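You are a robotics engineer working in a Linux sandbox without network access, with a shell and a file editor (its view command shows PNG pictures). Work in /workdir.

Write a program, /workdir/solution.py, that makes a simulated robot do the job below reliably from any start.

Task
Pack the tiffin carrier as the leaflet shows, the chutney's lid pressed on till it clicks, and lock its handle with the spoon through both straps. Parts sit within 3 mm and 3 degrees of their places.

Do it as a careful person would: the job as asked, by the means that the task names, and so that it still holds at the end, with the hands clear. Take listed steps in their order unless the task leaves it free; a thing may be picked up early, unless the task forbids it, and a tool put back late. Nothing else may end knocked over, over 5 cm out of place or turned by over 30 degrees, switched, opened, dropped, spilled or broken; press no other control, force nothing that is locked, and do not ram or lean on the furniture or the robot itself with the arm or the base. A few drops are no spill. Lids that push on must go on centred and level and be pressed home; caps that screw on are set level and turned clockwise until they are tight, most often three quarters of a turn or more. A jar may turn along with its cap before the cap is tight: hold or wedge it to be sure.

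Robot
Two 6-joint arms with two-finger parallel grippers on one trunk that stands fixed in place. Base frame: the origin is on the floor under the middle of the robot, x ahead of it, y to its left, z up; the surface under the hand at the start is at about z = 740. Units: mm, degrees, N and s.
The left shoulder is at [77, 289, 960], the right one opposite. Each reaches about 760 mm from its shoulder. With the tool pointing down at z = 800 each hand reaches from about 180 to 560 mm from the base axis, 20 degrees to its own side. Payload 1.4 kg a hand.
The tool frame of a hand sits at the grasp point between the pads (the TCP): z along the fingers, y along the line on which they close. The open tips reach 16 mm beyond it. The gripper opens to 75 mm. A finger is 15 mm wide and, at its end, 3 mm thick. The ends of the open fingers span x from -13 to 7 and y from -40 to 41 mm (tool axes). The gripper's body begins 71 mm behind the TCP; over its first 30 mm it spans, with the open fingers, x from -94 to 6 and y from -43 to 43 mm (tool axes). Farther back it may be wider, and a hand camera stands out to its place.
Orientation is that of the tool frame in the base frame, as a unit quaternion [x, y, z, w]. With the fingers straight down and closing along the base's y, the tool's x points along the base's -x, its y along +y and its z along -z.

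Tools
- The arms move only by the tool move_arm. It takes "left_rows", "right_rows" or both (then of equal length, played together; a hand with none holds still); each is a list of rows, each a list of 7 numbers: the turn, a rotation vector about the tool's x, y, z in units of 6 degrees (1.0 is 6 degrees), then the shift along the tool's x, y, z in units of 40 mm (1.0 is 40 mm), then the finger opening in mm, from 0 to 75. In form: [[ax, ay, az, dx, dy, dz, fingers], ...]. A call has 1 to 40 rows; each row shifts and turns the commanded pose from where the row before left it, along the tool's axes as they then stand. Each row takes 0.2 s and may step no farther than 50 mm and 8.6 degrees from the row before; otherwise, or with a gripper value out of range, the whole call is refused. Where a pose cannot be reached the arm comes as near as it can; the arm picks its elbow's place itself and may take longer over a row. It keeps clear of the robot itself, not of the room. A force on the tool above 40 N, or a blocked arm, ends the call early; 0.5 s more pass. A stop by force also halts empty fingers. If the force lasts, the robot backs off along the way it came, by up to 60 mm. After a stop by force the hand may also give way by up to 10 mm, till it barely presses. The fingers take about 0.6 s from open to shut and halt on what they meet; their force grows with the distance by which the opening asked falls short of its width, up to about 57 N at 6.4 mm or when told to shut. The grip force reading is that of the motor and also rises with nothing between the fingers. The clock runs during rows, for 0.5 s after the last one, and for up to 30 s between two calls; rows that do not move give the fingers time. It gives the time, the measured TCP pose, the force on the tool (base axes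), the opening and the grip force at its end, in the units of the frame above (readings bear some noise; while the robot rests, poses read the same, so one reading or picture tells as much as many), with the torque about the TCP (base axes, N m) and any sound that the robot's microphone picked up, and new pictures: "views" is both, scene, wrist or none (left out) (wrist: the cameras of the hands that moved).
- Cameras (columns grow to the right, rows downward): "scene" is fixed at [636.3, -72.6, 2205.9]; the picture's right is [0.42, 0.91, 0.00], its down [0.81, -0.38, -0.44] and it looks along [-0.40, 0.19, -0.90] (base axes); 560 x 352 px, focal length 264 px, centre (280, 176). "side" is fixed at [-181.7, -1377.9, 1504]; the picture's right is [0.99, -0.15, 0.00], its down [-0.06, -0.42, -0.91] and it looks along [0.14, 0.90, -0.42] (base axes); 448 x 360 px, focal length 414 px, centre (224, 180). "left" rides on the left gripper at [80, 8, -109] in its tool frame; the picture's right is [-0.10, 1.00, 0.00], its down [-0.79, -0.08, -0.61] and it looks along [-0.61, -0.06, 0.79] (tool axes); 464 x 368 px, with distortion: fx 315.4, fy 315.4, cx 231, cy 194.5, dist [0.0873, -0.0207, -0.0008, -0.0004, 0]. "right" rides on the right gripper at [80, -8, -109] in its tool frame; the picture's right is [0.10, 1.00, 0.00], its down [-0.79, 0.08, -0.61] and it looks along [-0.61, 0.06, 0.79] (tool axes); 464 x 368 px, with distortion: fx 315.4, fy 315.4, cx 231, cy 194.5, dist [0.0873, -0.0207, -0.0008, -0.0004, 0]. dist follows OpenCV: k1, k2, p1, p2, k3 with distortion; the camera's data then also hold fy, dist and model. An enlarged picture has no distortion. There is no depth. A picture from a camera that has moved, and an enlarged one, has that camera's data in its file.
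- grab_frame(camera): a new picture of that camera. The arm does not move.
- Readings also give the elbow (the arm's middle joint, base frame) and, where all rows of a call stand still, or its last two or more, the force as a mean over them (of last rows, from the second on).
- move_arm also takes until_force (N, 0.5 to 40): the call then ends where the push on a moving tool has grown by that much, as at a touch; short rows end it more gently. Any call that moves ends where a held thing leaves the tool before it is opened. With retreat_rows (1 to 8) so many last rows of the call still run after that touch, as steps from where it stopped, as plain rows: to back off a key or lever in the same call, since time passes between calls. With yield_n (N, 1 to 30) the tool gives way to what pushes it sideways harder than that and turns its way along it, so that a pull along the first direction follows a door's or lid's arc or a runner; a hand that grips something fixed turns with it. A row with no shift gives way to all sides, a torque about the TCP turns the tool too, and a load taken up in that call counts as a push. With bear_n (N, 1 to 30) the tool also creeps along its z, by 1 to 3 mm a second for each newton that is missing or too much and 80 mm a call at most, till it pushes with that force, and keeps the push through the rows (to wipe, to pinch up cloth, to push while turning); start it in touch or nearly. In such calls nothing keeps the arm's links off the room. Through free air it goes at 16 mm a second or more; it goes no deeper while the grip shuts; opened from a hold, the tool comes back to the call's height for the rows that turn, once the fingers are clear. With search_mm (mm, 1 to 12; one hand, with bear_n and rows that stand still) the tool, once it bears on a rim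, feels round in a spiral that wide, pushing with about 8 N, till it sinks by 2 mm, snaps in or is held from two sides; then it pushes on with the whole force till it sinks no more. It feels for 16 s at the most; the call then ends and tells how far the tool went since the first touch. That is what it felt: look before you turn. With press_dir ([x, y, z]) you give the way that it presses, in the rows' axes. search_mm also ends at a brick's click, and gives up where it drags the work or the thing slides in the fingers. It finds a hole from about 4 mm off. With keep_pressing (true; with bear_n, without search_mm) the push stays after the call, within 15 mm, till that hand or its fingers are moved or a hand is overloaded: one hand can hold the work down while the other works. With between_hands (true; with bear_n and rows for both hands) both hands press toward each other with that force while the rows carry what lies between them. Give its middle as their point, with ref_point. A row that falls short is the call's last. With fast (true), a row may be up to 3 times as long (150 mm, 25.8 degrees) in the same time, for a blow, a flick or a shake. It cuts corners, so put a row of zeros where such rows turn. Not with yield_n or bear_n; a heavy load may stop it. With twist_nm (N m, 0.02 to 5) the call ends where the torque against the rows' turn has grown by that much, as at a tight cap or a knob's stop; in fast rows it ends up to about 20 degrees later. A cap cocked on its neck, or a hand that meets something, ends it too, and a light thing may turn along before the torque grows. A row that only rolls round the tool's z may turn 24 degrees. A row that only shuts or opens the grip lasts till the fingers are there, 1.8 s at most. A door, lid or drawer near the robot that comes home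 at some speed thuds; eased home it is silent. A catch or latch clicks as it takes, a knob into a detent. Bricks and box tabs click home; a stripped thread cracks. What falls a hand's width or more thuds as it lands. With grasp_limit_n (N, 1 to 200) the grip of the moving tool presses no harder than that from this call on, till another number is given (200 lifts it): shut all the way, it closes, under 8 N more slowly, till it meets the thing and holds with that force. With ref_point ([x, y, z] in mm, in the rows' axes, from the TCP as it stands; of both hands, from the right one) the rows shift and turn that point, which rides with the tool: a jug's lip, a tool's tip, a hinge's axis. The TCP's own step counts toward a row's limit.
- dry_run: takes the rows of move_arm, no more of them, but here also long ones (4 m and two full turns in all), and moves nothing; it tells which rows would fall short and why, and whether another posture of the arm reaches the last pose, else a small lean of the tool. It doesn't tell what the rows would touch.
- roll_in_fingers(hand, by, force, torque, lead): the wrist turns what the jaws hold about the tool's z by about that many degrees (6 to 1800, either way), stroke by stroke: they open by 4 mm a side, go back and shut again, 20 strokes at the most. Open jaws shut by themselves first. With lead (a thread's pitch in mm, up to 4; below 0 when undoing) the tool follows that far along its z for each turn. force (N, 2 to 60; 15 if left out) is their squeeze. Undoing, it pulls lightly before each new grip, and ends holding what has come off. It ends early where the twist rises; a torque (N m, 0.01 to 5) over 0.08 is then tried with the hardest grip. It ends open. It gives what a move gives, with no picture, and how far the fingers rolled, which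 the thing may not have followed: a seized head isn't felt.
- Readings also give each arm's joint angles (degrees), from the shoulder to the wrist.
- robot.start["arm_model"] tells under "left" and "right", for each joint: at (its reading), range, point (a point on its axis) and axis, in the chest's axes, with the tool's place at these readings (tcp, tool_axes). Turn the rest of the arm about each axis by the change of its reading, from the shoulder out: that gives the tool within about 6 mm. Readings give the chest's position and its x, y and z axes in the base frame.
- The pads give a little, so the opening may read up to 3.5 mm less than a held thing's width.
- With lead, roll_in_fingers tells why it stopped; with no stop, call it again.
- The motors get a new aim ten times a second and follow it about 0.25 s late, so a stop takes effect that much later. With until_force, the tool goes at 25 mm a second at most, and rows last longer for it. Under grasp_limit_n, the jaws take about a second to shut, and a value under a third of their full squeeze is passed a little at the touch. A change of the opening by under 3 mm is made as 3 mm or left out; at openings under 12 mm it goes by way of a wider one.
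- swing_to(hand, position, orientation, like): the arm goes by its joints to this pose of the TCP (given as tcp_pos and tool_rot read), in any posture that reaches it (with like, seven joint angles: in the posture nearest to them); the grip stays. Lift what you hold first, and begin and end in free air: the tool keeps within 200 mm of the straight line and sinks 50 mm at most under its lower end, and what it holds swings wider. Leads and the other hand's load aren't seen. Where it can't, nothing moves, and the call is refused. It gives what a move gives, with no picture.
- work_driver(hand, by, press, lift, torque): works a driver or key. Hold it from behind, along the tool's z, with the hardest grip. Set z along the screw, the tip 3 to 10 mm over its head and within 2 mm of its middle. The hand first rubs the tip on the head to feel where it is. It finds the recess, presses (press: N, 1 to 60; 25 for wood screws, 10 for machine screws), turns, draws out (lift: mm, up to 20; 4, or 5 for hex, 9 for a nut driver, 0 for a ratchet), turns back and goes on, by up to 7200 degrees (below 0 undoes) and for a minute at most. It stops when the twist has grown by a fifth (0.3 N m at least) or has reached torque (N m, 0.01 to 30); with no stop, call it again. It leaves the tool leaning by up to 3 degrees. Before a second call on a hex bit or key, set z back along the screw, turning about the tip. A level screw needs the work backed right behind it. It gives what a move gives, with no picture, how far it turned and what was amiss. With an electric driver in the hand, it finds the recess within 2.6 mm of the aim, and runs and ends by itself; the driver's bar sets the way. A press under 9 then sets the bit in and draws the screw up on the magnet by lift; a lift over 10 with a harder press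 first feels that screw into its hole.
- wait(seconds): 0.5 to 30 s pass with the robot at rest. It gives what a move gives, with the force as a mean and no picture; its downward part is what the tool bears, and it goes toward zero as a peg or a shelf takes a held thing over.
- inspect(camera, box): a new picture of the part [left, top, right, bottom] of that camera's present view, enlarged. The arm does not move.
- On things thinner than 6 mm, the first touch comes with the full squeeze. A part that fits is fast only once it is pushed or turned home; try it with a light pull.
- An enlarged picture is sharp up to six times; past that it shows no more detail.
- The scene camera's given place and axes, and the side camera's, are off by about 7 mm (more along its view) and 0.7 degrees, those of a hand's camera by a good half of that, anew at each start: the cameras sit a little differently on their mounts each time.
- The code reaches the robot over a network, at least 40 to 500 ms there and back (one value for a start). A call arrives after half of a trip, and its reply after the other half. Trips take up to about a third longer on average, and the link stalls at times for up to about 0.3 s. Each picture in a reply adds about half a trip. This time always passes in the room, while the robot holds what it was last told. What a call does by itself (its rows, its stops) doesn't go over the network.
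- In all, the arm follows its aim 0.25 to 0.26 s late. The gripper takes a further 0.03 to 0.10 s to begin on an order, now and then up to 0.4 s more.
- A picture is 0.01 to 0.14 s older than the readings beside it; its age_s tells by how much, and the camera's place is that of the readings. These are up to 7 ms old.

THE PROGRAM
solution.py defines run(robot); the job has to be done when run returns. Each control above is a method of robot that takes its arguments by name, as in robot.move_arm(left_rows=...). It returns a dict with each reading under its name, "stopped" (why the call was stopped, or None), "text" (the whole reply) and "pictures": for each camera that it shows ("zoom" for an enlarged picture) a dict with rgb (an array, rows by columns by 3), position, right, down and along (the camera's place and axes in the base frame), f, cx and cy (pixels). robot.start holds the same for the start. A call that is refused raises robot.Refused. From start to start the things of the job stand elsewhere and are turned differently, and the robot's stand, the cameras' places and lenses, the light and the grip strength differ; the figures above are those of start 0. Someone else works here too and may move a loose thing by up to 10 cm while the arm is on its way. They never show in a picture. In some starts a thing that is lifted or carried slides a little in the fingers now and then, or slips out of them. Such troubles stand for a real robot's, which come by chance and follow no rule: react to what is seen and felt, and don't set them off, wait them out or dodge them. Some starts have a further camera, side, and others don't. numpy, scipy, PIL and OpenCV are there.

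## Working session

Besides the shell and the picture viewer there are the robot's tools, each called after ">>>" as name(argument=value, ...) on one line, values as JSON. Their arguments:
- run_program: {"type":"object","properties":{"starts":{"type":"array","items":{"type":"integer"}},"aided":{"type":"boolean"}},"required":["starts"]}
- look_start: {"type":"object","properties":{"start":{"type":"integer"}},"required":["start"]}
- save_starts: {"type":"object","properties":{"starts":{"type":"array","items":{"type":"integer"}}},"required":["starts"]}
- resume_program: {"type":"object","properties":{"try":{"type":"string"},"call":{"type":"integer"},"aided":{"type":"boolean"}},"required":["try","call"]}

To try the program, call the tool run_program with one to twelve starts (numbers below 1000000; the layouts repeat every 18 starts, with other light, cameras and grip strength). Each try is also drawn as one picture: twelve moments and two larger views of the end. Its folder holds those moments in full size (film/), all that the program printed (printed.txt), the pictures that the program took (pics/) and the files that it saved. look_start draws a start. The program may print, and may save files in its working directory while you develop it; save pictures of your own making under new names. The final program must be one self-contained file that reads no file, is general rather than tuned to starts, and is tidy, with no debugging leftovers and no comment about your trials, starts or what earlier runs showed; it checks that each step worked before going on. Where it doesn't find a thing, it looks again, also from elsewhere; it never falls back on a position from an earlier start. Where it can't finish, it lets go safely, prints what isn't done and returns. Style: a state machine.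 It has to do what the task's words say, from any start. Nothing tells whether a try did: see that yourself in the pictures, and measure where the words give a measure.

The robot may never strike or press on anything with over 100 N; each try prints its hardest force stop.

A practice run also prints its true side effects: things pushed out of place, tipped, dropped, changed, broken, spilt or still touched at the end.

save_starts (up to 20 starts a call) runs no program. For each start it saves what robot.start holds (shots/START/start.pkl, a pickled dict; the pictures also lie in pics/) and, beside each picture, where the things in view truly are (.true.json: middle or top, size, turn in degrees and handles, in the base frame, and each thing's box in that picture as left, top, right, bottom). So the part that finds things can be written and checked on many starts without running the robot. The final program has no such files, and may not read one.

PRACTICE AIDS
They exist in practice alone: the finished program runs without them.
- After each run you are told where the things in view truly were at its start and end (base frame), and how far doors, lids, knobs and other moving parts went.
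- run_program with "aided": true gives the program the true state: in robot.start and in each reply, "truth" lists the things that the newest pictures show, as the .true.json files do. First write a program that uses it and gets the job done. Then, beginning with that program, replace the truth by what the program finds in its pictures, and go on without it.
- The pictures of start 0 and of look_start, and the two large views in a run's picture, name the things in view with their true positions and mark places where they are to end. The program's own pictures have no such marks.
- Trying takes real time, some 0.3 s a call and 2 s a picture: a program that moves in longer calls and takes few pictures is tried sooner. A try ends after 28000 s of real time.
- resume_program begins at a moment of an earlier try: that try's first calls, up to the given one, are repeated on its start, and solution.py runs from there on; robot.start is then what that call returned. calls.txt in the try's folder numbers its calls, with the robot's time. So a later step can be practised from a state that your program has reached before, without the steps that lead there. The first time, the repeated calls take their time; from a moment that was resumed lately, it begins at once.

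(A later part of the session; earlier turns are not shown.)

```bash
cd /workdir && cat src/k_packer.py
```

```text
# ----------------------------------------------------------------------------------------------
# The job
# ----------------------------------------------------------------------------------------------

class Step(NamedTuple):
    """A part's place on the last part of some shape, with x along the spoon toward its bowl."""
    shape: Shape
    base: Shape
    offset: tuple


LEAFLET = [
    Step(TIN, FRAME, (0, 0, 3)),
    *(Step(PADDU, TIN, (x, y, 5)) for y in (-22.6, 22.6) for x in (-22.9, 22.9)),
    Step(TIN, TIN, (0, 0, 42)),
    *(Step(IDLI, TIN, (x, y, 5)) for x, y in ((-25.7, -14.8), (25.7, -14.8), (0, 29.7))),
    Step(TIN, TIN, (0, 0, 42)),
    Step(CUP, TIN, (0, 18, 5)),
    *(Step(LADDU, TIN, (x, -24, 5)) for x in (-24, 24)),
    Step(CAP, CUP, (0, 0, 19.5)),
    Step(LID, TIN, (0, 0, 42)),
    Step(HANDLE, FRAME, (0, 0, 146)),
    Step(SPOON, FRAME, (0, 0, 150)),
]
CAP_STEP = [step.shape for step in LEAFLET].index(CAP)
KIT = {FRAME: 1, TIN: 3, LID: 1, HANDLE: 1, REST: 1, SPOON: 1, CUP: 1, CAP: 1, PADDU: 4, LADDU: 2, IDLI: 3}
MOST_SETBACKS = 8     # at one step
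MOST_PLACINGS = 3     # of a part that lies only a little off its place
HOVER = 8.0           # height over its place at which a part is lined up
SPOON_TIP = np.array([-90, 0, 1.5])


class Packer:
    """The state machine. Each state is a method that returns the next one."""

    def __init__(self, robot):
        self.robot, self.arms = robot, [Arm(robot, side) for side in ("left", "right")]
        self.room = Room(self.arms)
        self.planner = Planner(self.room)
        self.packed, self.missing, self.survey_views = {}, [], []
        self.number, self.move, self.direct, self.goal, self.way = 0, None, True, None, None
        self.setbacks, self.placings, self.relays = Counter(), Counter(), Counter()
        self.clicked, self.unchecked = False, None

    # The carrier

    def base(self, number):
        earlier = [self.room.frame] + [self.packed[n] for n in sorted(self.packed) if n < number]
        return [thing for thing in earlier if thing.shape is LEAFLET[number].base][-1]

    def place(self, number):
        """A part's place; halfway between where its base and the frame would have it."""
        frame, base = self.room.frame.pose, self.base(number)
        middle = base.pose[:3, 3] + (frame - base.pose)[:3, 3] * [0.5, 0.5, 0] * (base.shape is not CUP)
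        return pose(frame[:3, :3], middle) @ shift(*LEAFLET[number].offset)

    def target(self):
        """Where the present part is let go. Fingers have no room beside food that is all the way down."""
        return shift(z=HOVER * LEAFLET[self.number].shape.soft) @ self.place(self.number)

    def miss(self, number, part):
        """How far a part is off its place. What matters most for one that nests is that it is all the way down."""
        weights = (0.75, 0.75, 1.4) if part.shape in (TIN, LID) else (1, 1, 0.6)
        return max(length((part.pose - self.place(number))[:3, 3] * weights), 1.4 * tilt_of(part.pose))

    def parts(self):
        return [self.room.frame, *self.packed.values()]

    def top(self):
        """The uppermost of frame, tins and lid."""
        return max((part for part in self.parts() if part.shape in (FRAME, TIN, LID)), key=lambda part: part.pose[2, 3])

    def shift_carrier(self, change):
        for thing in [thing for thing in self.room.things if self.room.on_carrier(thing.pose)]:
            thing.pose = change @ thing.pose

    def carrier_shift(self, view, part):
        """How far from where it is thought to be a view shows a part of the carrier."""
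        seen = Thing(part.shape, part.pose)
        try:
            refit(self.room, seen, [view], [2.5, 2.5, 1, 0, 0, 1.5 * (part.shape is FRAME)], original=part)
        except Lost:
            raise Lost(self.room.frame) from None
        return shift(*(seen.pose - part.pose)[:3, 3])

    def measure_carrier(self, views, trusted=True):
        """Brings the carrier and the views into agreement: the carrier follows the first view if that
        is trusted, and the views then follow the carrier."""
        small = LEAFLET[self.number].shape in CONTENTS
        for view in views:
            change = self.carrier_shift(view, self.top() if small or view.arm.held else self.room.frame)
            if trusted and view is views[0]:
                self.shift_carrier(change)
            else:
                view.pose, view.hand = inverse(change) @ view.pose, inverse(change) @ view.hand
        refit(self.room, self.room.frame, views, [0.7, 0.7, 0, 0, 0, 1.5])

    def landmarks(self):
        """The points of the carrier that matter for the present step."""
        shape, top = LEAFLET[self.number].shape, self.top()
        rim = transform(top.pose, 60 * around(24) + top.shape.rings[-1][3] * EZ)
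        straps = transform(self.room.frame.pose, grid([-63.5, 63.5], [-11, 11], np.linspace(150, FRAME.top, 6)))
        return np.vstack([rim, straps]) if shape not in CONTENTS else rim

    # States

    def run(self):
        state = self.survey
        while state:
            state = self.step(state)

    def step(self, state):
        try:
            return state()
        except (Setback, self.robot.Refused) as setback:
            print("Setback:", setback)
            self.setbacks[self.number] += 1
            if isinstance(setback, Lost):
                self.forget(setback.thing)
            return self.recover if self.setbacks[self.number] < 2 * MOST_SETBACKS else self.report

    def survey(self):
        """Calibrates the arms and finds everything on the table."""
        room, views = self.room, self.survey_views
        views += room.tour(with_leaflet=True)
        calibration = Calibration(self.arms, views)
        calibration.solve()
        for arm in self.arms:
            arm.table_colour = table_colour([view for view in views if view.arm is arm])
        things = []
        for shape, count in KIT.items():
            things += find(shape, views, things, count, near=things[0].pose[:3, 3] if things and shape is not TIN else None)
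            if not things:
                raise Setback("the frame is not to be seen")
        level = levelling(things)
        for arm in self.arms:
            arm.levelling = level
        room.things = [Thing(t.shape, upright(transform(level, t.pose[:3, 3]), heading_of(t.pose[:3, 0]))) for t in things]
        room.frame, room.floor, room.bare = room.things[0], TABLE_Z, bare_spots(views, room.things)
        edge = max(thing.skin[:, 1].max() for thing in room.things)
        room.fixtures[1:] = [find_leaflet(calibration.points, room.rng), Thing(NEIGHBOURS, shift(0, edge, TABLE_Z))]
        self.missing = [(shape, None) for shape, count in KIT.items() if shape is not REST
                        for _ in range(count - sum(thing.shape is shape for thing in things))]
        return self.orient

    def orient(self):
        """Settles from which of its two like sides the carrier is to take the spoon."""
        def ease_of(at):
            place, spoon = at @ shift(*LEAFLET[-1].offset), Thing(SPOON, at)
            back = self.room.way_off(SPOON, place)
            return max(self.planner.placings(arm, [spoon], place, back)[0].max() for arm in self.arms) - 1.5 * at[1, 0]

        self.room.frame.pose = max(turned(FRAME, self.room.frame.pose, 180), key=ease_of)
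        return self.choose

    def choose(self):
        """Plans the move for the first step that is not done; of like food, the nearest place comes first."""
        room, waiting = self.room, [n for n in range(len(LEAFLET)) if n not in self.packed]
        if self.missing or self.unchecked:
            return self.search if self.missing else self.check
        room.park()
        if CAP_STEP in self.packed and not self.clicked:
            return self.press
        if not waiting:
            return self.report
        shape = LEAFLET[waiting[0]].shape
        alike = itertools.takewhile(lambda n: LEAFLET[n].shape is shape, waiting)
        self.number = min(alike, key=lambda n: self.place(n)[0, 3])
        place, loose = self.target(), [thing for thing in room.things if thing.shape is shape and thing not in self.parts()]
        nearest = min(loose, key=lambda thing: length((thing.pose - place)[:3, 3]))
        again = room.on_carrier(nearest.pose)
        self.move, self.direct = self.planner.plan([nearest] if again else loose, place, not again and self.relays[self.number] < 2)
        if not self.move and self.miss(self.number, nearest) < 8:
            self.packed[self.number] = nearest
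            return self.choose
        if not self.move:
            raise Lost(nearest)
        self.way = self.move.to_place
        self.goal = place if self.direct else self.way[-1] @ inverse(self.move.grasp)
        return self.fetch

    def fetch(self):
        take(self.room, self.move)
        return self.sight if self.direct else self.bring

    def sight(self):
        """Measures the carrier with the hand that is about to put something on it."""
        room, arm, points = self.room, self.move.arm, self.landmarks()
        room.park()
        if arm.held.shape is SPOON:
            view, = room.views_of(points, FROM_ABOVE)
            room.park()
        else:
            room.travel(arm, room.sighting(arm, self.target() @ inverse(self.goal) @ self.way[0], points))
            view = arm.look_at(points)
        self.measure_carrier([view])
        if arm.held.shape is CAP:
            refit(room, self.base(self.number), [view], [1.5, 1.5, 0.3, 0, 0, 0])
        change, self.goal = self.target() @ inverse(self.goal), self.target()
        moved = length(twist_between(self.way[-1], change @ self.way[-1])) > 6
        self.way = self.planner.onward(arm, self.goal) if moved else [change @ tool for tool in self.way]
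        return self.bring if self.way else self.put_aside

    def put_aside(self):
        """Finds a bare spot for the held thing."""
        arm, self.direct = self.move.arm, False
        for self.goal in self.planner.relay_spots(self.room.loads(), arm):
            self.way = self.planner.onward(arm, self.goal)
            if self.way:
                return self.bring
        raise Setback("there is no spot for the %s" % arm.held.shape.name)

    def bring(self):
        """Brings the held thing to where its straight way into its place begins."""
        room, arm = self.room, self.move.arm
        enter(room, arm, self.way[:-1])
        threading = self.direct and arm.held.shape is SPOON
        if threading:
            self.watch()
        else:
            look_in_hand(room, arm, scales=(0.3, 1, 3))
        if length(twist_between(self.way[-1], hand_for(arm, self.goal, self.way[-1]))) > 6:
            leave(arm)
            self.way = self.planner.onward(arm, self.goal)
            raise Setback("the %s has slid in the fingers" % arm.held.shape.name)
        return self.thread if threading else self.lower

    def watch(self):
        """Measures with the other hand's camera how the held thing lies to the carrier."""
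        thing, = self.room.loads()
        points = np.vstack([self.landmarks(), thinned(thing.skin, 24)])
        if thing.shape is SPOON:
            points = transform(thing.pose, grid(np.r_[-120:-60:10, -60:101:40], [-8, 8], [4, 14]))
        views = self.room.views_of(points, FROM_ABOVE, FROM_ABOVE if thing.shape in CONTENTS else FROM_BESIDE)
        self.room.park()
        self.measure_load(views, [1.5] * 6)

    def measure_load(self, views, spread, **options):
        arm, (thing,) = self.move.arm, self.room.loads()
        self.measure_carrier(views, trusted=False)
        refit(self.room, thing, views, spread, arm.pose, **options)
        arm.grasp = inverse(arm.pose) @ thing.pose

    def lower(self):
        """Lowers the held thing to its place, lining it up just above."""
        room, arm = self.room, self.move.arm
        shape, point, rise = arm.held.shape, arm.grasp[:3, 3], (self.way[-2] - self.way[-1])[2, 3]
        hover = shift(z=0 if shape.soft and self.direct else HOVER + 6 * (shape is CAP))

        def aim():
            if self.direct and shape in CONTENTS:
                self.measure_carrier([arm.look_at(self.landmarks())])
            return hand_for(arm, self.target() if self.direct else self.goal, self.way[-1])

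        goal = hand_for(arm, self.goal, self.way[-1])
        arm.way_back[-1] = shift(z=rise) @ goal
        if self.direct and (self.placings[self.number] or grazing((goal @ arm.mount)[:3, 3], goal[:3, 3])):
            aim()
            self.watch()
            goal = hand_for(arm, self.target(), self.way[-1])
        self.placings[self.number] += self.direct
        arm.creep(shift(z=rise - 7) @ goal, 20, 0.8, point)
        with arm.yielding():
            if not ease(arm, hover @ goal, 20, point):
                raise Setback("the %s is held up" % shape.name)
        goal = aim()
        with arm.yielding():
            arm.settle(hover @ goal, 0.6, point, tries=8)
            if not (shape.soft and self.direct):
                ease(arm, shift(z=0 if shape.soft else -1.5) @ goal, 20, point, within=1, tries=1)
        return self.release

    def release(self):
        """Opens the fingers and draws them straight up, away from what they held."""
        arm, (thing,) = self.move.arm, self.room.loads()
        level = (self.place(self.number) if self.direct else self.goal)[2, 3]
        thing.pose = upright([*transform(thing.pose, thing.shape.middle * EZ)[:2], level], heading_of(thing.pose[:3, 0]))
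        self.room.things.append(thing)
        arm.held, self.unchecked = None, thing if self.direct else None
        self.relays[self.number] += not self.direct
        rise = 40 if thing.shape is SPOON else (arm.way_back[-1] - arm.pose)[2, 3]
        arm.way_back[0 if thing.shape is SPOON else -1:] = [shift(z=rise) @ arm.pose]
        arm.fingers(GRIPS[thing.shape].release)
        leave(arm)
        arm.fingers(75)
        return self.choose

    def thread(self):
        """Pushes the spoon through the straps' holes. It keeps sagging in the fingers, so the other
        hand watches its tip all the way into each hole."""
        room, arm = self.room, self.move.arm

        def advance(tip_x, height=3.0):
            goal = self.target() @ shift(tip_x - SPOON_TIP[0], 0, height) @ inverse(arm.grasp)
            with arm.yielding():
                return ease(arm, goal, 20, transform(arm.grasp, SPOON_TIP), 1.0, 2)

        def line_up(tip_x, points):
            for _ in range(7):
                advance(tip_x)
                self.measure_load([room.look(room.other(arm), points)], [0.3, 0.3, 0.3, 0.1, 0.6, 0.1], scales=[1], least=0.5)
                tip = transform(inverse(self.target()) @ arm.held.pose, SPOON_TIP)
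                if np.all(np.abs(tip - [tip_x, 0, SPOON_TIP[2] + 3]) < [2.5, 2, 1.2]):
                    return
            raise Setback("the spoon's tip does not stay in line")

        self.placings[self.number] += 1
        for face, stops in ((64.8, (16, 4)), (-62.2, (10, 4))):
            points = transform(self.target(), grid(face + np.arange(-10, 31, 8), [-13, 0, 13], [7]))
            advance(face + stops[0])
            self.measure_load(room.views_of(points, FROM_ABOVE, FROM_BESIDE), [1, 0.5, 0.5, 0.5, 1.2, 0.5], least=0.6)
            for stop in stops:
                line_up(face + stop, points)
            for _ in range(3):
                if advance(face - 6):
                    break
                line_up(face + stops[-1], points)
            else:
                raise Setback("the spoon is held up")
            room.park()
        advance(SPOON_TIP[0], 1.5)
        with arm.yielding():
            arm.settle(shift(z=1) @ self.target() @ inverse(arm.grasp), 0.7, tries=6)
        return self.release

    def press(self):
        """Presses on the middle of the chutney's lid, harder and harder, until it clicks."""
        room, cap = self.room, self.packed[CAP_STEP]
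        arm, way = self.planner.pressing(cap)
        planned = cap.pose
        arm.fingers(0, 10)
        enter(room, arm, way[:-1])
        refit(room, cap, [arm.look_at(cap.skin)], [1.5, 1.5, 1, 0, 0, 0])
        touch = cap.pose @ inverse(planned) @ way[-1]
        point = transform(inverse(touch) @ cap.pose, CAP.top * EZ)
        arm.creep(shift(z=6) @ touch, 30, 0.9, point)
        with arm.yielding():
            arm.glide(touch, step=3)
        rest, self.unchecked = arm.q, self.packed.pop(CAP_STEP)
        for force in range(4, 38, 3):
            arm.bear(rest, point, -force * EZ)
            self.clicked = any(sound in arm.reply["text"] for sound in ("click", "snap"))
            if self.clicked:
                break
        arm.bear(rest, point, 0 * EZ)
        leave(arm)
        arm.fingers(75)
        if not self.clicked:
            raise Setback("the chutney's lid has not clicked")
        return self.check

    def check(self):
        """Looks where the thing has come to lie, and whether those beside it still are in their places."""
        room, thing = self.room, self.unchecked
        parts = {n: t for n, t in self.packed.items() if thing.shape in CONTENTS and t.pose[2, 3] > self.top().pose[2, 3]}
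        parts[self.number] = thing
        tops = [thinned(t.skin[t.shape.skin[:, 2] > 0.7 * t.shape.top], 12) for t in parts.values()]
        views = room.views_of(np.vstack([self.landmarks(), *tops]), FROM_ABOVE, FROM_ABOVE)
        self.measure_carrier(views)
        for part in reversed(parts.values()):
            tilt = 0 if part.shape.soft else 1.5
            seen = refit(room, part, views, [2, 2, 1.5, tilt, tilt, 0 if part.shape in ROUND else 1.5])
            if part is thing and not seen:
                raise Setback("the %s is hidden" % thing.shape.name)
        self.packed[self.number], self.unchecked = thing, None
        for number, part in parts.items():
            allowed = 2.4 if self.placings[number] < MOST_PLACINGS else 6
            if self.miss(number, part) > allowed and not (part.shape is CUP and thing.shape is CAP or part.shape is CAP and self.clicked):
                del self.packed[number]
        return self.choose

    def forget(self, thing):
        """Notes that a thing has to be looked for."""
        if thing in self.room.things:
            self.missing.append((thing.shape, thing.pose[:3, 3]))
            if thing is not self.room.frame:
                self.room.things.remove(thing)
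                self.packed = {number: part for number, part in self.packed.items() if part is not thing}
                self.unchecked = None if thing is self.unchecked else self.unchecked

    def recover(self):
        """Backs the hands out, sees what they still hold, and takes the job up again."""
        for arm in self.arms:
            if arm.held:
                arm.fingers(arm.opening, GRIPS[arm.held.shape].force)
                if not GRIPS[arm.held.shape].holds(arm.width):
                    self.missing.append((arm.held.shape, transform(arm.pose, arm.grasp[:3, 3])))
                    arm.held = None
            leave(arm)
            if not arm.held and arm.opening < 75:
                arm.fingers(75)
        give_up = self.setbacks[self.number] >= MOST_SETBACKS
        if self.room.loads():
            if give_up or not (self.direct and self.way) or self.setbacks[self.number] % 3 == 0:
                return self.put_aside
            return self.search if self.missing else self.sight
        return self.report if give_up else self.choose if self.room.frame else self.survey

    def look_around(self, spot, radius, margin):
        """Views of the surroundings of a spot, from well above whatever may stand there, and their area."""
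        room = self.room
        room.floor = 2 * spot[2] - TABLE_Z + 5
        try:
            views = room.views_of(spot + radius * around(16), *[FROM_ABOVE] * 3)
        finally:
            room.floor = TABLE_Z
        return views, spot[:2] + np.array([[-1], [1]]) * (radius + margin + 40)

    def search(self):
        """Looks for a thing around where it last was, then all over the table, then at what resembles it."""
        room, (shape, last), levels = self.room, self.missing[-1], [self.place(self.number)[2, 3]]
        if shape is FRAME:
            return self.search_carrier

        def near(spot):
            views, area = self.look_around(np.r_[spot[:2], TABLE_Z + shape.top / 2], 110, shape.radius)
            return find(shape, views, room.things, 1, area, levels=levels)

        found = last is not None and near(last)
        if not found:
            for _, guess in likely_poses(shape, room.tour(with_leaflet=False), room.things, WHOLE_TABLE, levels)[:4]:
                found = found or near(transform(guess, shape.middle))
        if not found:
            raise Setback("the %s is not to be seen" % shape.name)
        room.things += found
        self.missing.pop()
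        return self.sight if room.loads() else self.choose

    def search_carrier(self):
        room, top, old = self.room, self.top(), self.room.frame.pose
        views, area = self.look_around(room.frame.middle, 130, FRAME.radius)
        others = [thing for thing in room.things if not room.on_carrier(thing.pose)]
        new = find_carrier((top.pose - old)[2, 3] + top.shape.rings[-1][3], views, others, area)
        if new is None:
            raise Setback("the carrier is not to be seen")
        self.shift_carrier(max(turned(FRAME, new, 180), key=lambda at: at[:3, 0] @ old[:3, 0]) @ inverse(old))
        self.missing.pop()
        return self.sight if room.loads() else self.choose

    def report(self):
        undone = [step.shape.name for number, step in enumerate(LEAFLET) if number not in self.packed]
        print("Not done: " + ", ".join(undone) if undone else "The carrier is packed and locked.")


def run(robot):
    Packer(robot).run()
```

```bash
cd /workdir; cat dev/wrap.py dev/e9.py dev/b.sh dev/tr.sh; cat dev/acc.py; ls; ls dev
```

```text
_run=run
CALLS=[];FITS=[];TRACE=open('trace.txt','w')
np.set_printoptions(suppress=True,linewidth=170,precision=1)
import re
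CALL0=[0]
import builtins
def print(*a): note('!!',*a)
def note(*a): builtins.print(re.sub(' +',' ',' '.join(map(str,(CALL0[0]+len(CALLS),)+a))).replace('[ ','[').replace(' ]',']').replace('-0. ','0 ').replace('. ',' '),file=TRACE,flush=True)
class Spy:
    def __init__(s,r): s.r=r;s.start=r.start;s.Refused=r.Refused
    def __getattr__(s,n):
        def f(**k):
            o=getattr(s.r,n)(**k);CALLS.append((n,k,{a:b for a,b in o.items() if a!='pictures'}))
            x=[l for l in o['text'].split('\n') if not l.startswith(('left','right','time','chest','taken'))]
            if o['stopped'] or x and n!='inspect': note('!!',n,o['stopped'],x)
            return o
        return f
def hook(cls,name,after):
    old=getattr(cls,name)
    def new(*a,**k):
        r=old(*a,**k);after(r,*a,**k);return r
    setattr(cls,name,new)
def _seen(v,*a,**k): v.n=len(LOG);keep(v,'',call=len(CALLS))
hook(Arm,'look',_seen);hook(Arm,'look_at',_seen)
QUIET=[0]
def _fit(r,f,shape,guess,views,spread,others=(),axes=None):
    if QUIET[0]: return
    ns=[getattr(v,'n',-1) for v in views]
    FITS.append(dict(shape=shape.name,guess=guess,views=ns,spread=spread,others=[(t.shape.name,t.pose) for t in others],axes=axes,parts=[(t.shape.name,t.pose) for t in getattr(shape,"parts",[])],**f.__dict__))
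    note('F%d'%(len(FITS)-1),shape.name,ns,f.pose[:3,3],'d',twist_between(guess,f.pose),'sup %.2f seen %.2f'%(f.support,f.seen),f.doubt)
hook(Arm,'bear',lambda r,a,rest,pt,f:note('bear',f[2],transform(a.pose,pt)-transform(a.pose_at(rest),pt),a.q-rest,'F',a.force))
hook(Fit,'__init__',_fit)
hook(Arm,'settle',lambda r,a,g,*x,**k:note('settle %.1f'%r,a.side[0],g[:3,3],twist_between(g,a.pose),'F',a.force))
hook(Arm,'fingers',lambda r,a,*x,**k:note('fingers',a.side[0],x,a.width,a.reply[a.side+'_finger_force']))
def run(robot):
    try: _run(Spy(robot))
    finally: save();pickle.dump(CALLS,open('calls.pkl','wb'));pickle.dump(FITS,open('fits.pkl','wb'))
def run(robot):
    import json,glob,time
    cfg=json.load(open('/workdir/dev/cfg.json'))
    if 'resume' in cfg:
        p,name=load_state(sorted(glob.glob('/workdir/runs/%s*/state%04d*'%tuple(cfg['resume'])),key=os.path.getmtime)[0],robot);state=getattr(p,cfg.get('state',name));CALL0[0]=cfg['resume'][1]
        p.__dict__.setdefault('unchecked',None);exec(cfg.get('exec',''))
    else:
        p=Packer(robot);state=p.survey
        if cfg.get('scene'):
            s=next(s for s in(0,3,4,7,8,11,13,17) if pickle.load(open(f'/workdir/shots/{s}/start.pkl','rb'))['left_tcp_pos']==robot.start['left_tcp_pos'])
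            load_scene(p.arms,p.room,s);p.room.park();state=p.orient
    while state:
        n=state.__name__;QUIET[0]=n=='survey'
        p.survey_views=p.survey_views if not p.room.frame else []
        dump_state((p,n),'state%04d_%s.pkl'%(CALL0[0]+len(CALLS),n),robot)
        if n=='choose' and len(p.packed)>=cfg.get('upto',99) or sum(p.setbacks.values())>cfg.get('setbacks',99): break
        if n=='fetch': m=p.move;note('== MOVE',p.number,m.thing.shape.name,m.arm.side[0],hpr(m.to_thing[-1]),hpr(m.to_place[-1]),'m%.1f'%m.merit,'' if p.direct else 'RELAY')
        else: note('--',n,round(time.process_time()))
        state=p.step(state)
        if n=='check' and p.direct and state==p.choose: t=p.move.thing;note('== PLACED' if p.number in p.packed else '!! OFF',transform(inverse(p.place(p.number)),t.pose[:3,3]),'t%.1f'%tilt_of(t.pose),[k for k in range(p.number) if k not in p.packed] or '')
def hpr(T):
    h,r,p=Rotation.from_matrix(T[:3,:3]@FINGERS_DOWN).as_euler('ZXY',degrees=True);return '%d,%d,%d'%(round(h),round(-p),round(r))
#!/bin/bash
cd /workdir; [ -n "$1" ] && echo "$1" > dev/cfg.json; python3 dev/build.py dev/util.py dev/e9.py dev/wrap.py && python3 -m py_compile solution.py
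#!/bin/bash
# tr.sh RUN [ntail]
for d in /workdir/runs/$1*; do echo $d | sed 's/.*runs.//'; grep -E "${G:-==|!!}" $d/trace.txt | cut -c1-${W:-130} | sed 's/== //' | awk '/PLACED/{sub(/.*PLACED/,"");printf " ->%s",$0;next}{printf "\n%s",$0}'; echo; tail -n ${2:-3} $d/trace.txt | cut -c1-130; done
"""acc.py RUN: error budget of each placing of contents"""
from dv import *
np.set_printoptions(precision=1,sign='+',floatmode='fixed')
rows=[]
for d in sorted(sum((glob.glob(f'/workdir/runs/{r}*') for r in sys.argv[1:]),[])):
    fs=sorted(glob.glob(d+'/state*'),key=lambda f:(int(os.path.basename(f)[5:9]),os.path.getmtime(f)));calls=pickle.load(open(d+'/calls.pkl','rb'));c0=int(os.path.basename(fs[0])[5:9])
    for i,f in enumerate(fs):
        if not f.endswith('release.pkl'): continue
        p,_=load_state(f);a=p.move.arm
        if not p.direct or a.held.shape not in CONTENTS or a.held.shape is CAP: continue
        n=int(os.path.basename(f)[5:9]);t,=p.room.loads();pl=p.place(p.number);e0=t.middle-transform(pl,t.shape.middle);w=a.width
        a.read(calls[n-c0][2]);t,=p.room.loads();e1=t.middle-transform(pl,t.shape.middle)
        nx=[g for g in fs[i+1:] if g.endswith('check.pkl')]
        if not nx: continue
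        m=int(os.path.basename(nx[0])[5:9]);nx=[g for g in fs if int(os.path.basename(g)[5:9])>m]
        q,_=load_state(nx[0]);e2=(q.move.thing.pose-q.place(p.number))[:3,3]
        h=hpr(a.pose);R=turn(EZ,h[0]);g=transform(a.grasp,t.shape.middle)
        print(d[-2:],'%2d'%p.number,t.shape.name[:5].ljust(5),a.side[0],'%4d %3d %3d'%tuple(h),'w%.1f %.1f'%(w,a.width),'g',g,'set',e0,'open',e1-e0,'res',e2[:2],'rest',(e2-e1)[:2],'hand',((e2-e1)@R)[:2],'again'*int(p.placings[p.number]>1))
        rows.append(np.r_[e0[:2],(e1-e0)[:2],e2[:2],(e2-e1)[:2],((e2-e1)@R)[:2]])
print(np.mean(rows,0),np.std(rows,0))
__pycache__
dev
pics
runs
shots
solution.py
src
start0
a1.py
a2.py
a3.py
a4.py
acc.py
b.sh
base0.py
build.py
cal0.pkl
cal12.pkl
cal4.pkl
cfg.json
dv.py
e1.py
e10.py
e11.py
e12.py
e2.py
e3.py
e4.py
e5.py
e6.py
e7.py
e8.py
e9.py
ed.py
lay.py
leafA.png
leafAs.png
leafB.png
leafBs.png
leafR.png
lib.py
m1.png
m1.py
m2.png
mont.py
o1.txt
o2.txt
rect.py
scene0.pkl
scene0.png
scene11.pkl
scene13.pkl
scene17.pkl
scene3.pkl
scene4.pkl
scene7.pkl
scene8.pkl
sec.py
sf.py
sfm.py
side0.png
slack0.pkl
slack12.pkl
slack4.pkl
stitch.py
t1.py
t10.py
t11.py
t12.py
t13.py
t14.py
t15.py
t16.py
t17.py
t18.py
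t19.py
t2.py
t20.py
t21.py
t22.py
t23.py
t24.py
t25.py
t26.py
t27.py
t28.py
t29.py
t3.py
t30.py
t4.py
t5.py
t6.py
t7.py
t8.py
t9.py
things0.pkl
things11.pkl
things13.pkl
things17.pkl
things3.pkl
things4.pkl
things7.pkl
things8.pkl
tr.sh
tracks0.pkl
tracks12.pkl
tracks4.pkl
true0.pkl
true12.pkl
true4.pkl
util.py
wrap.py
```

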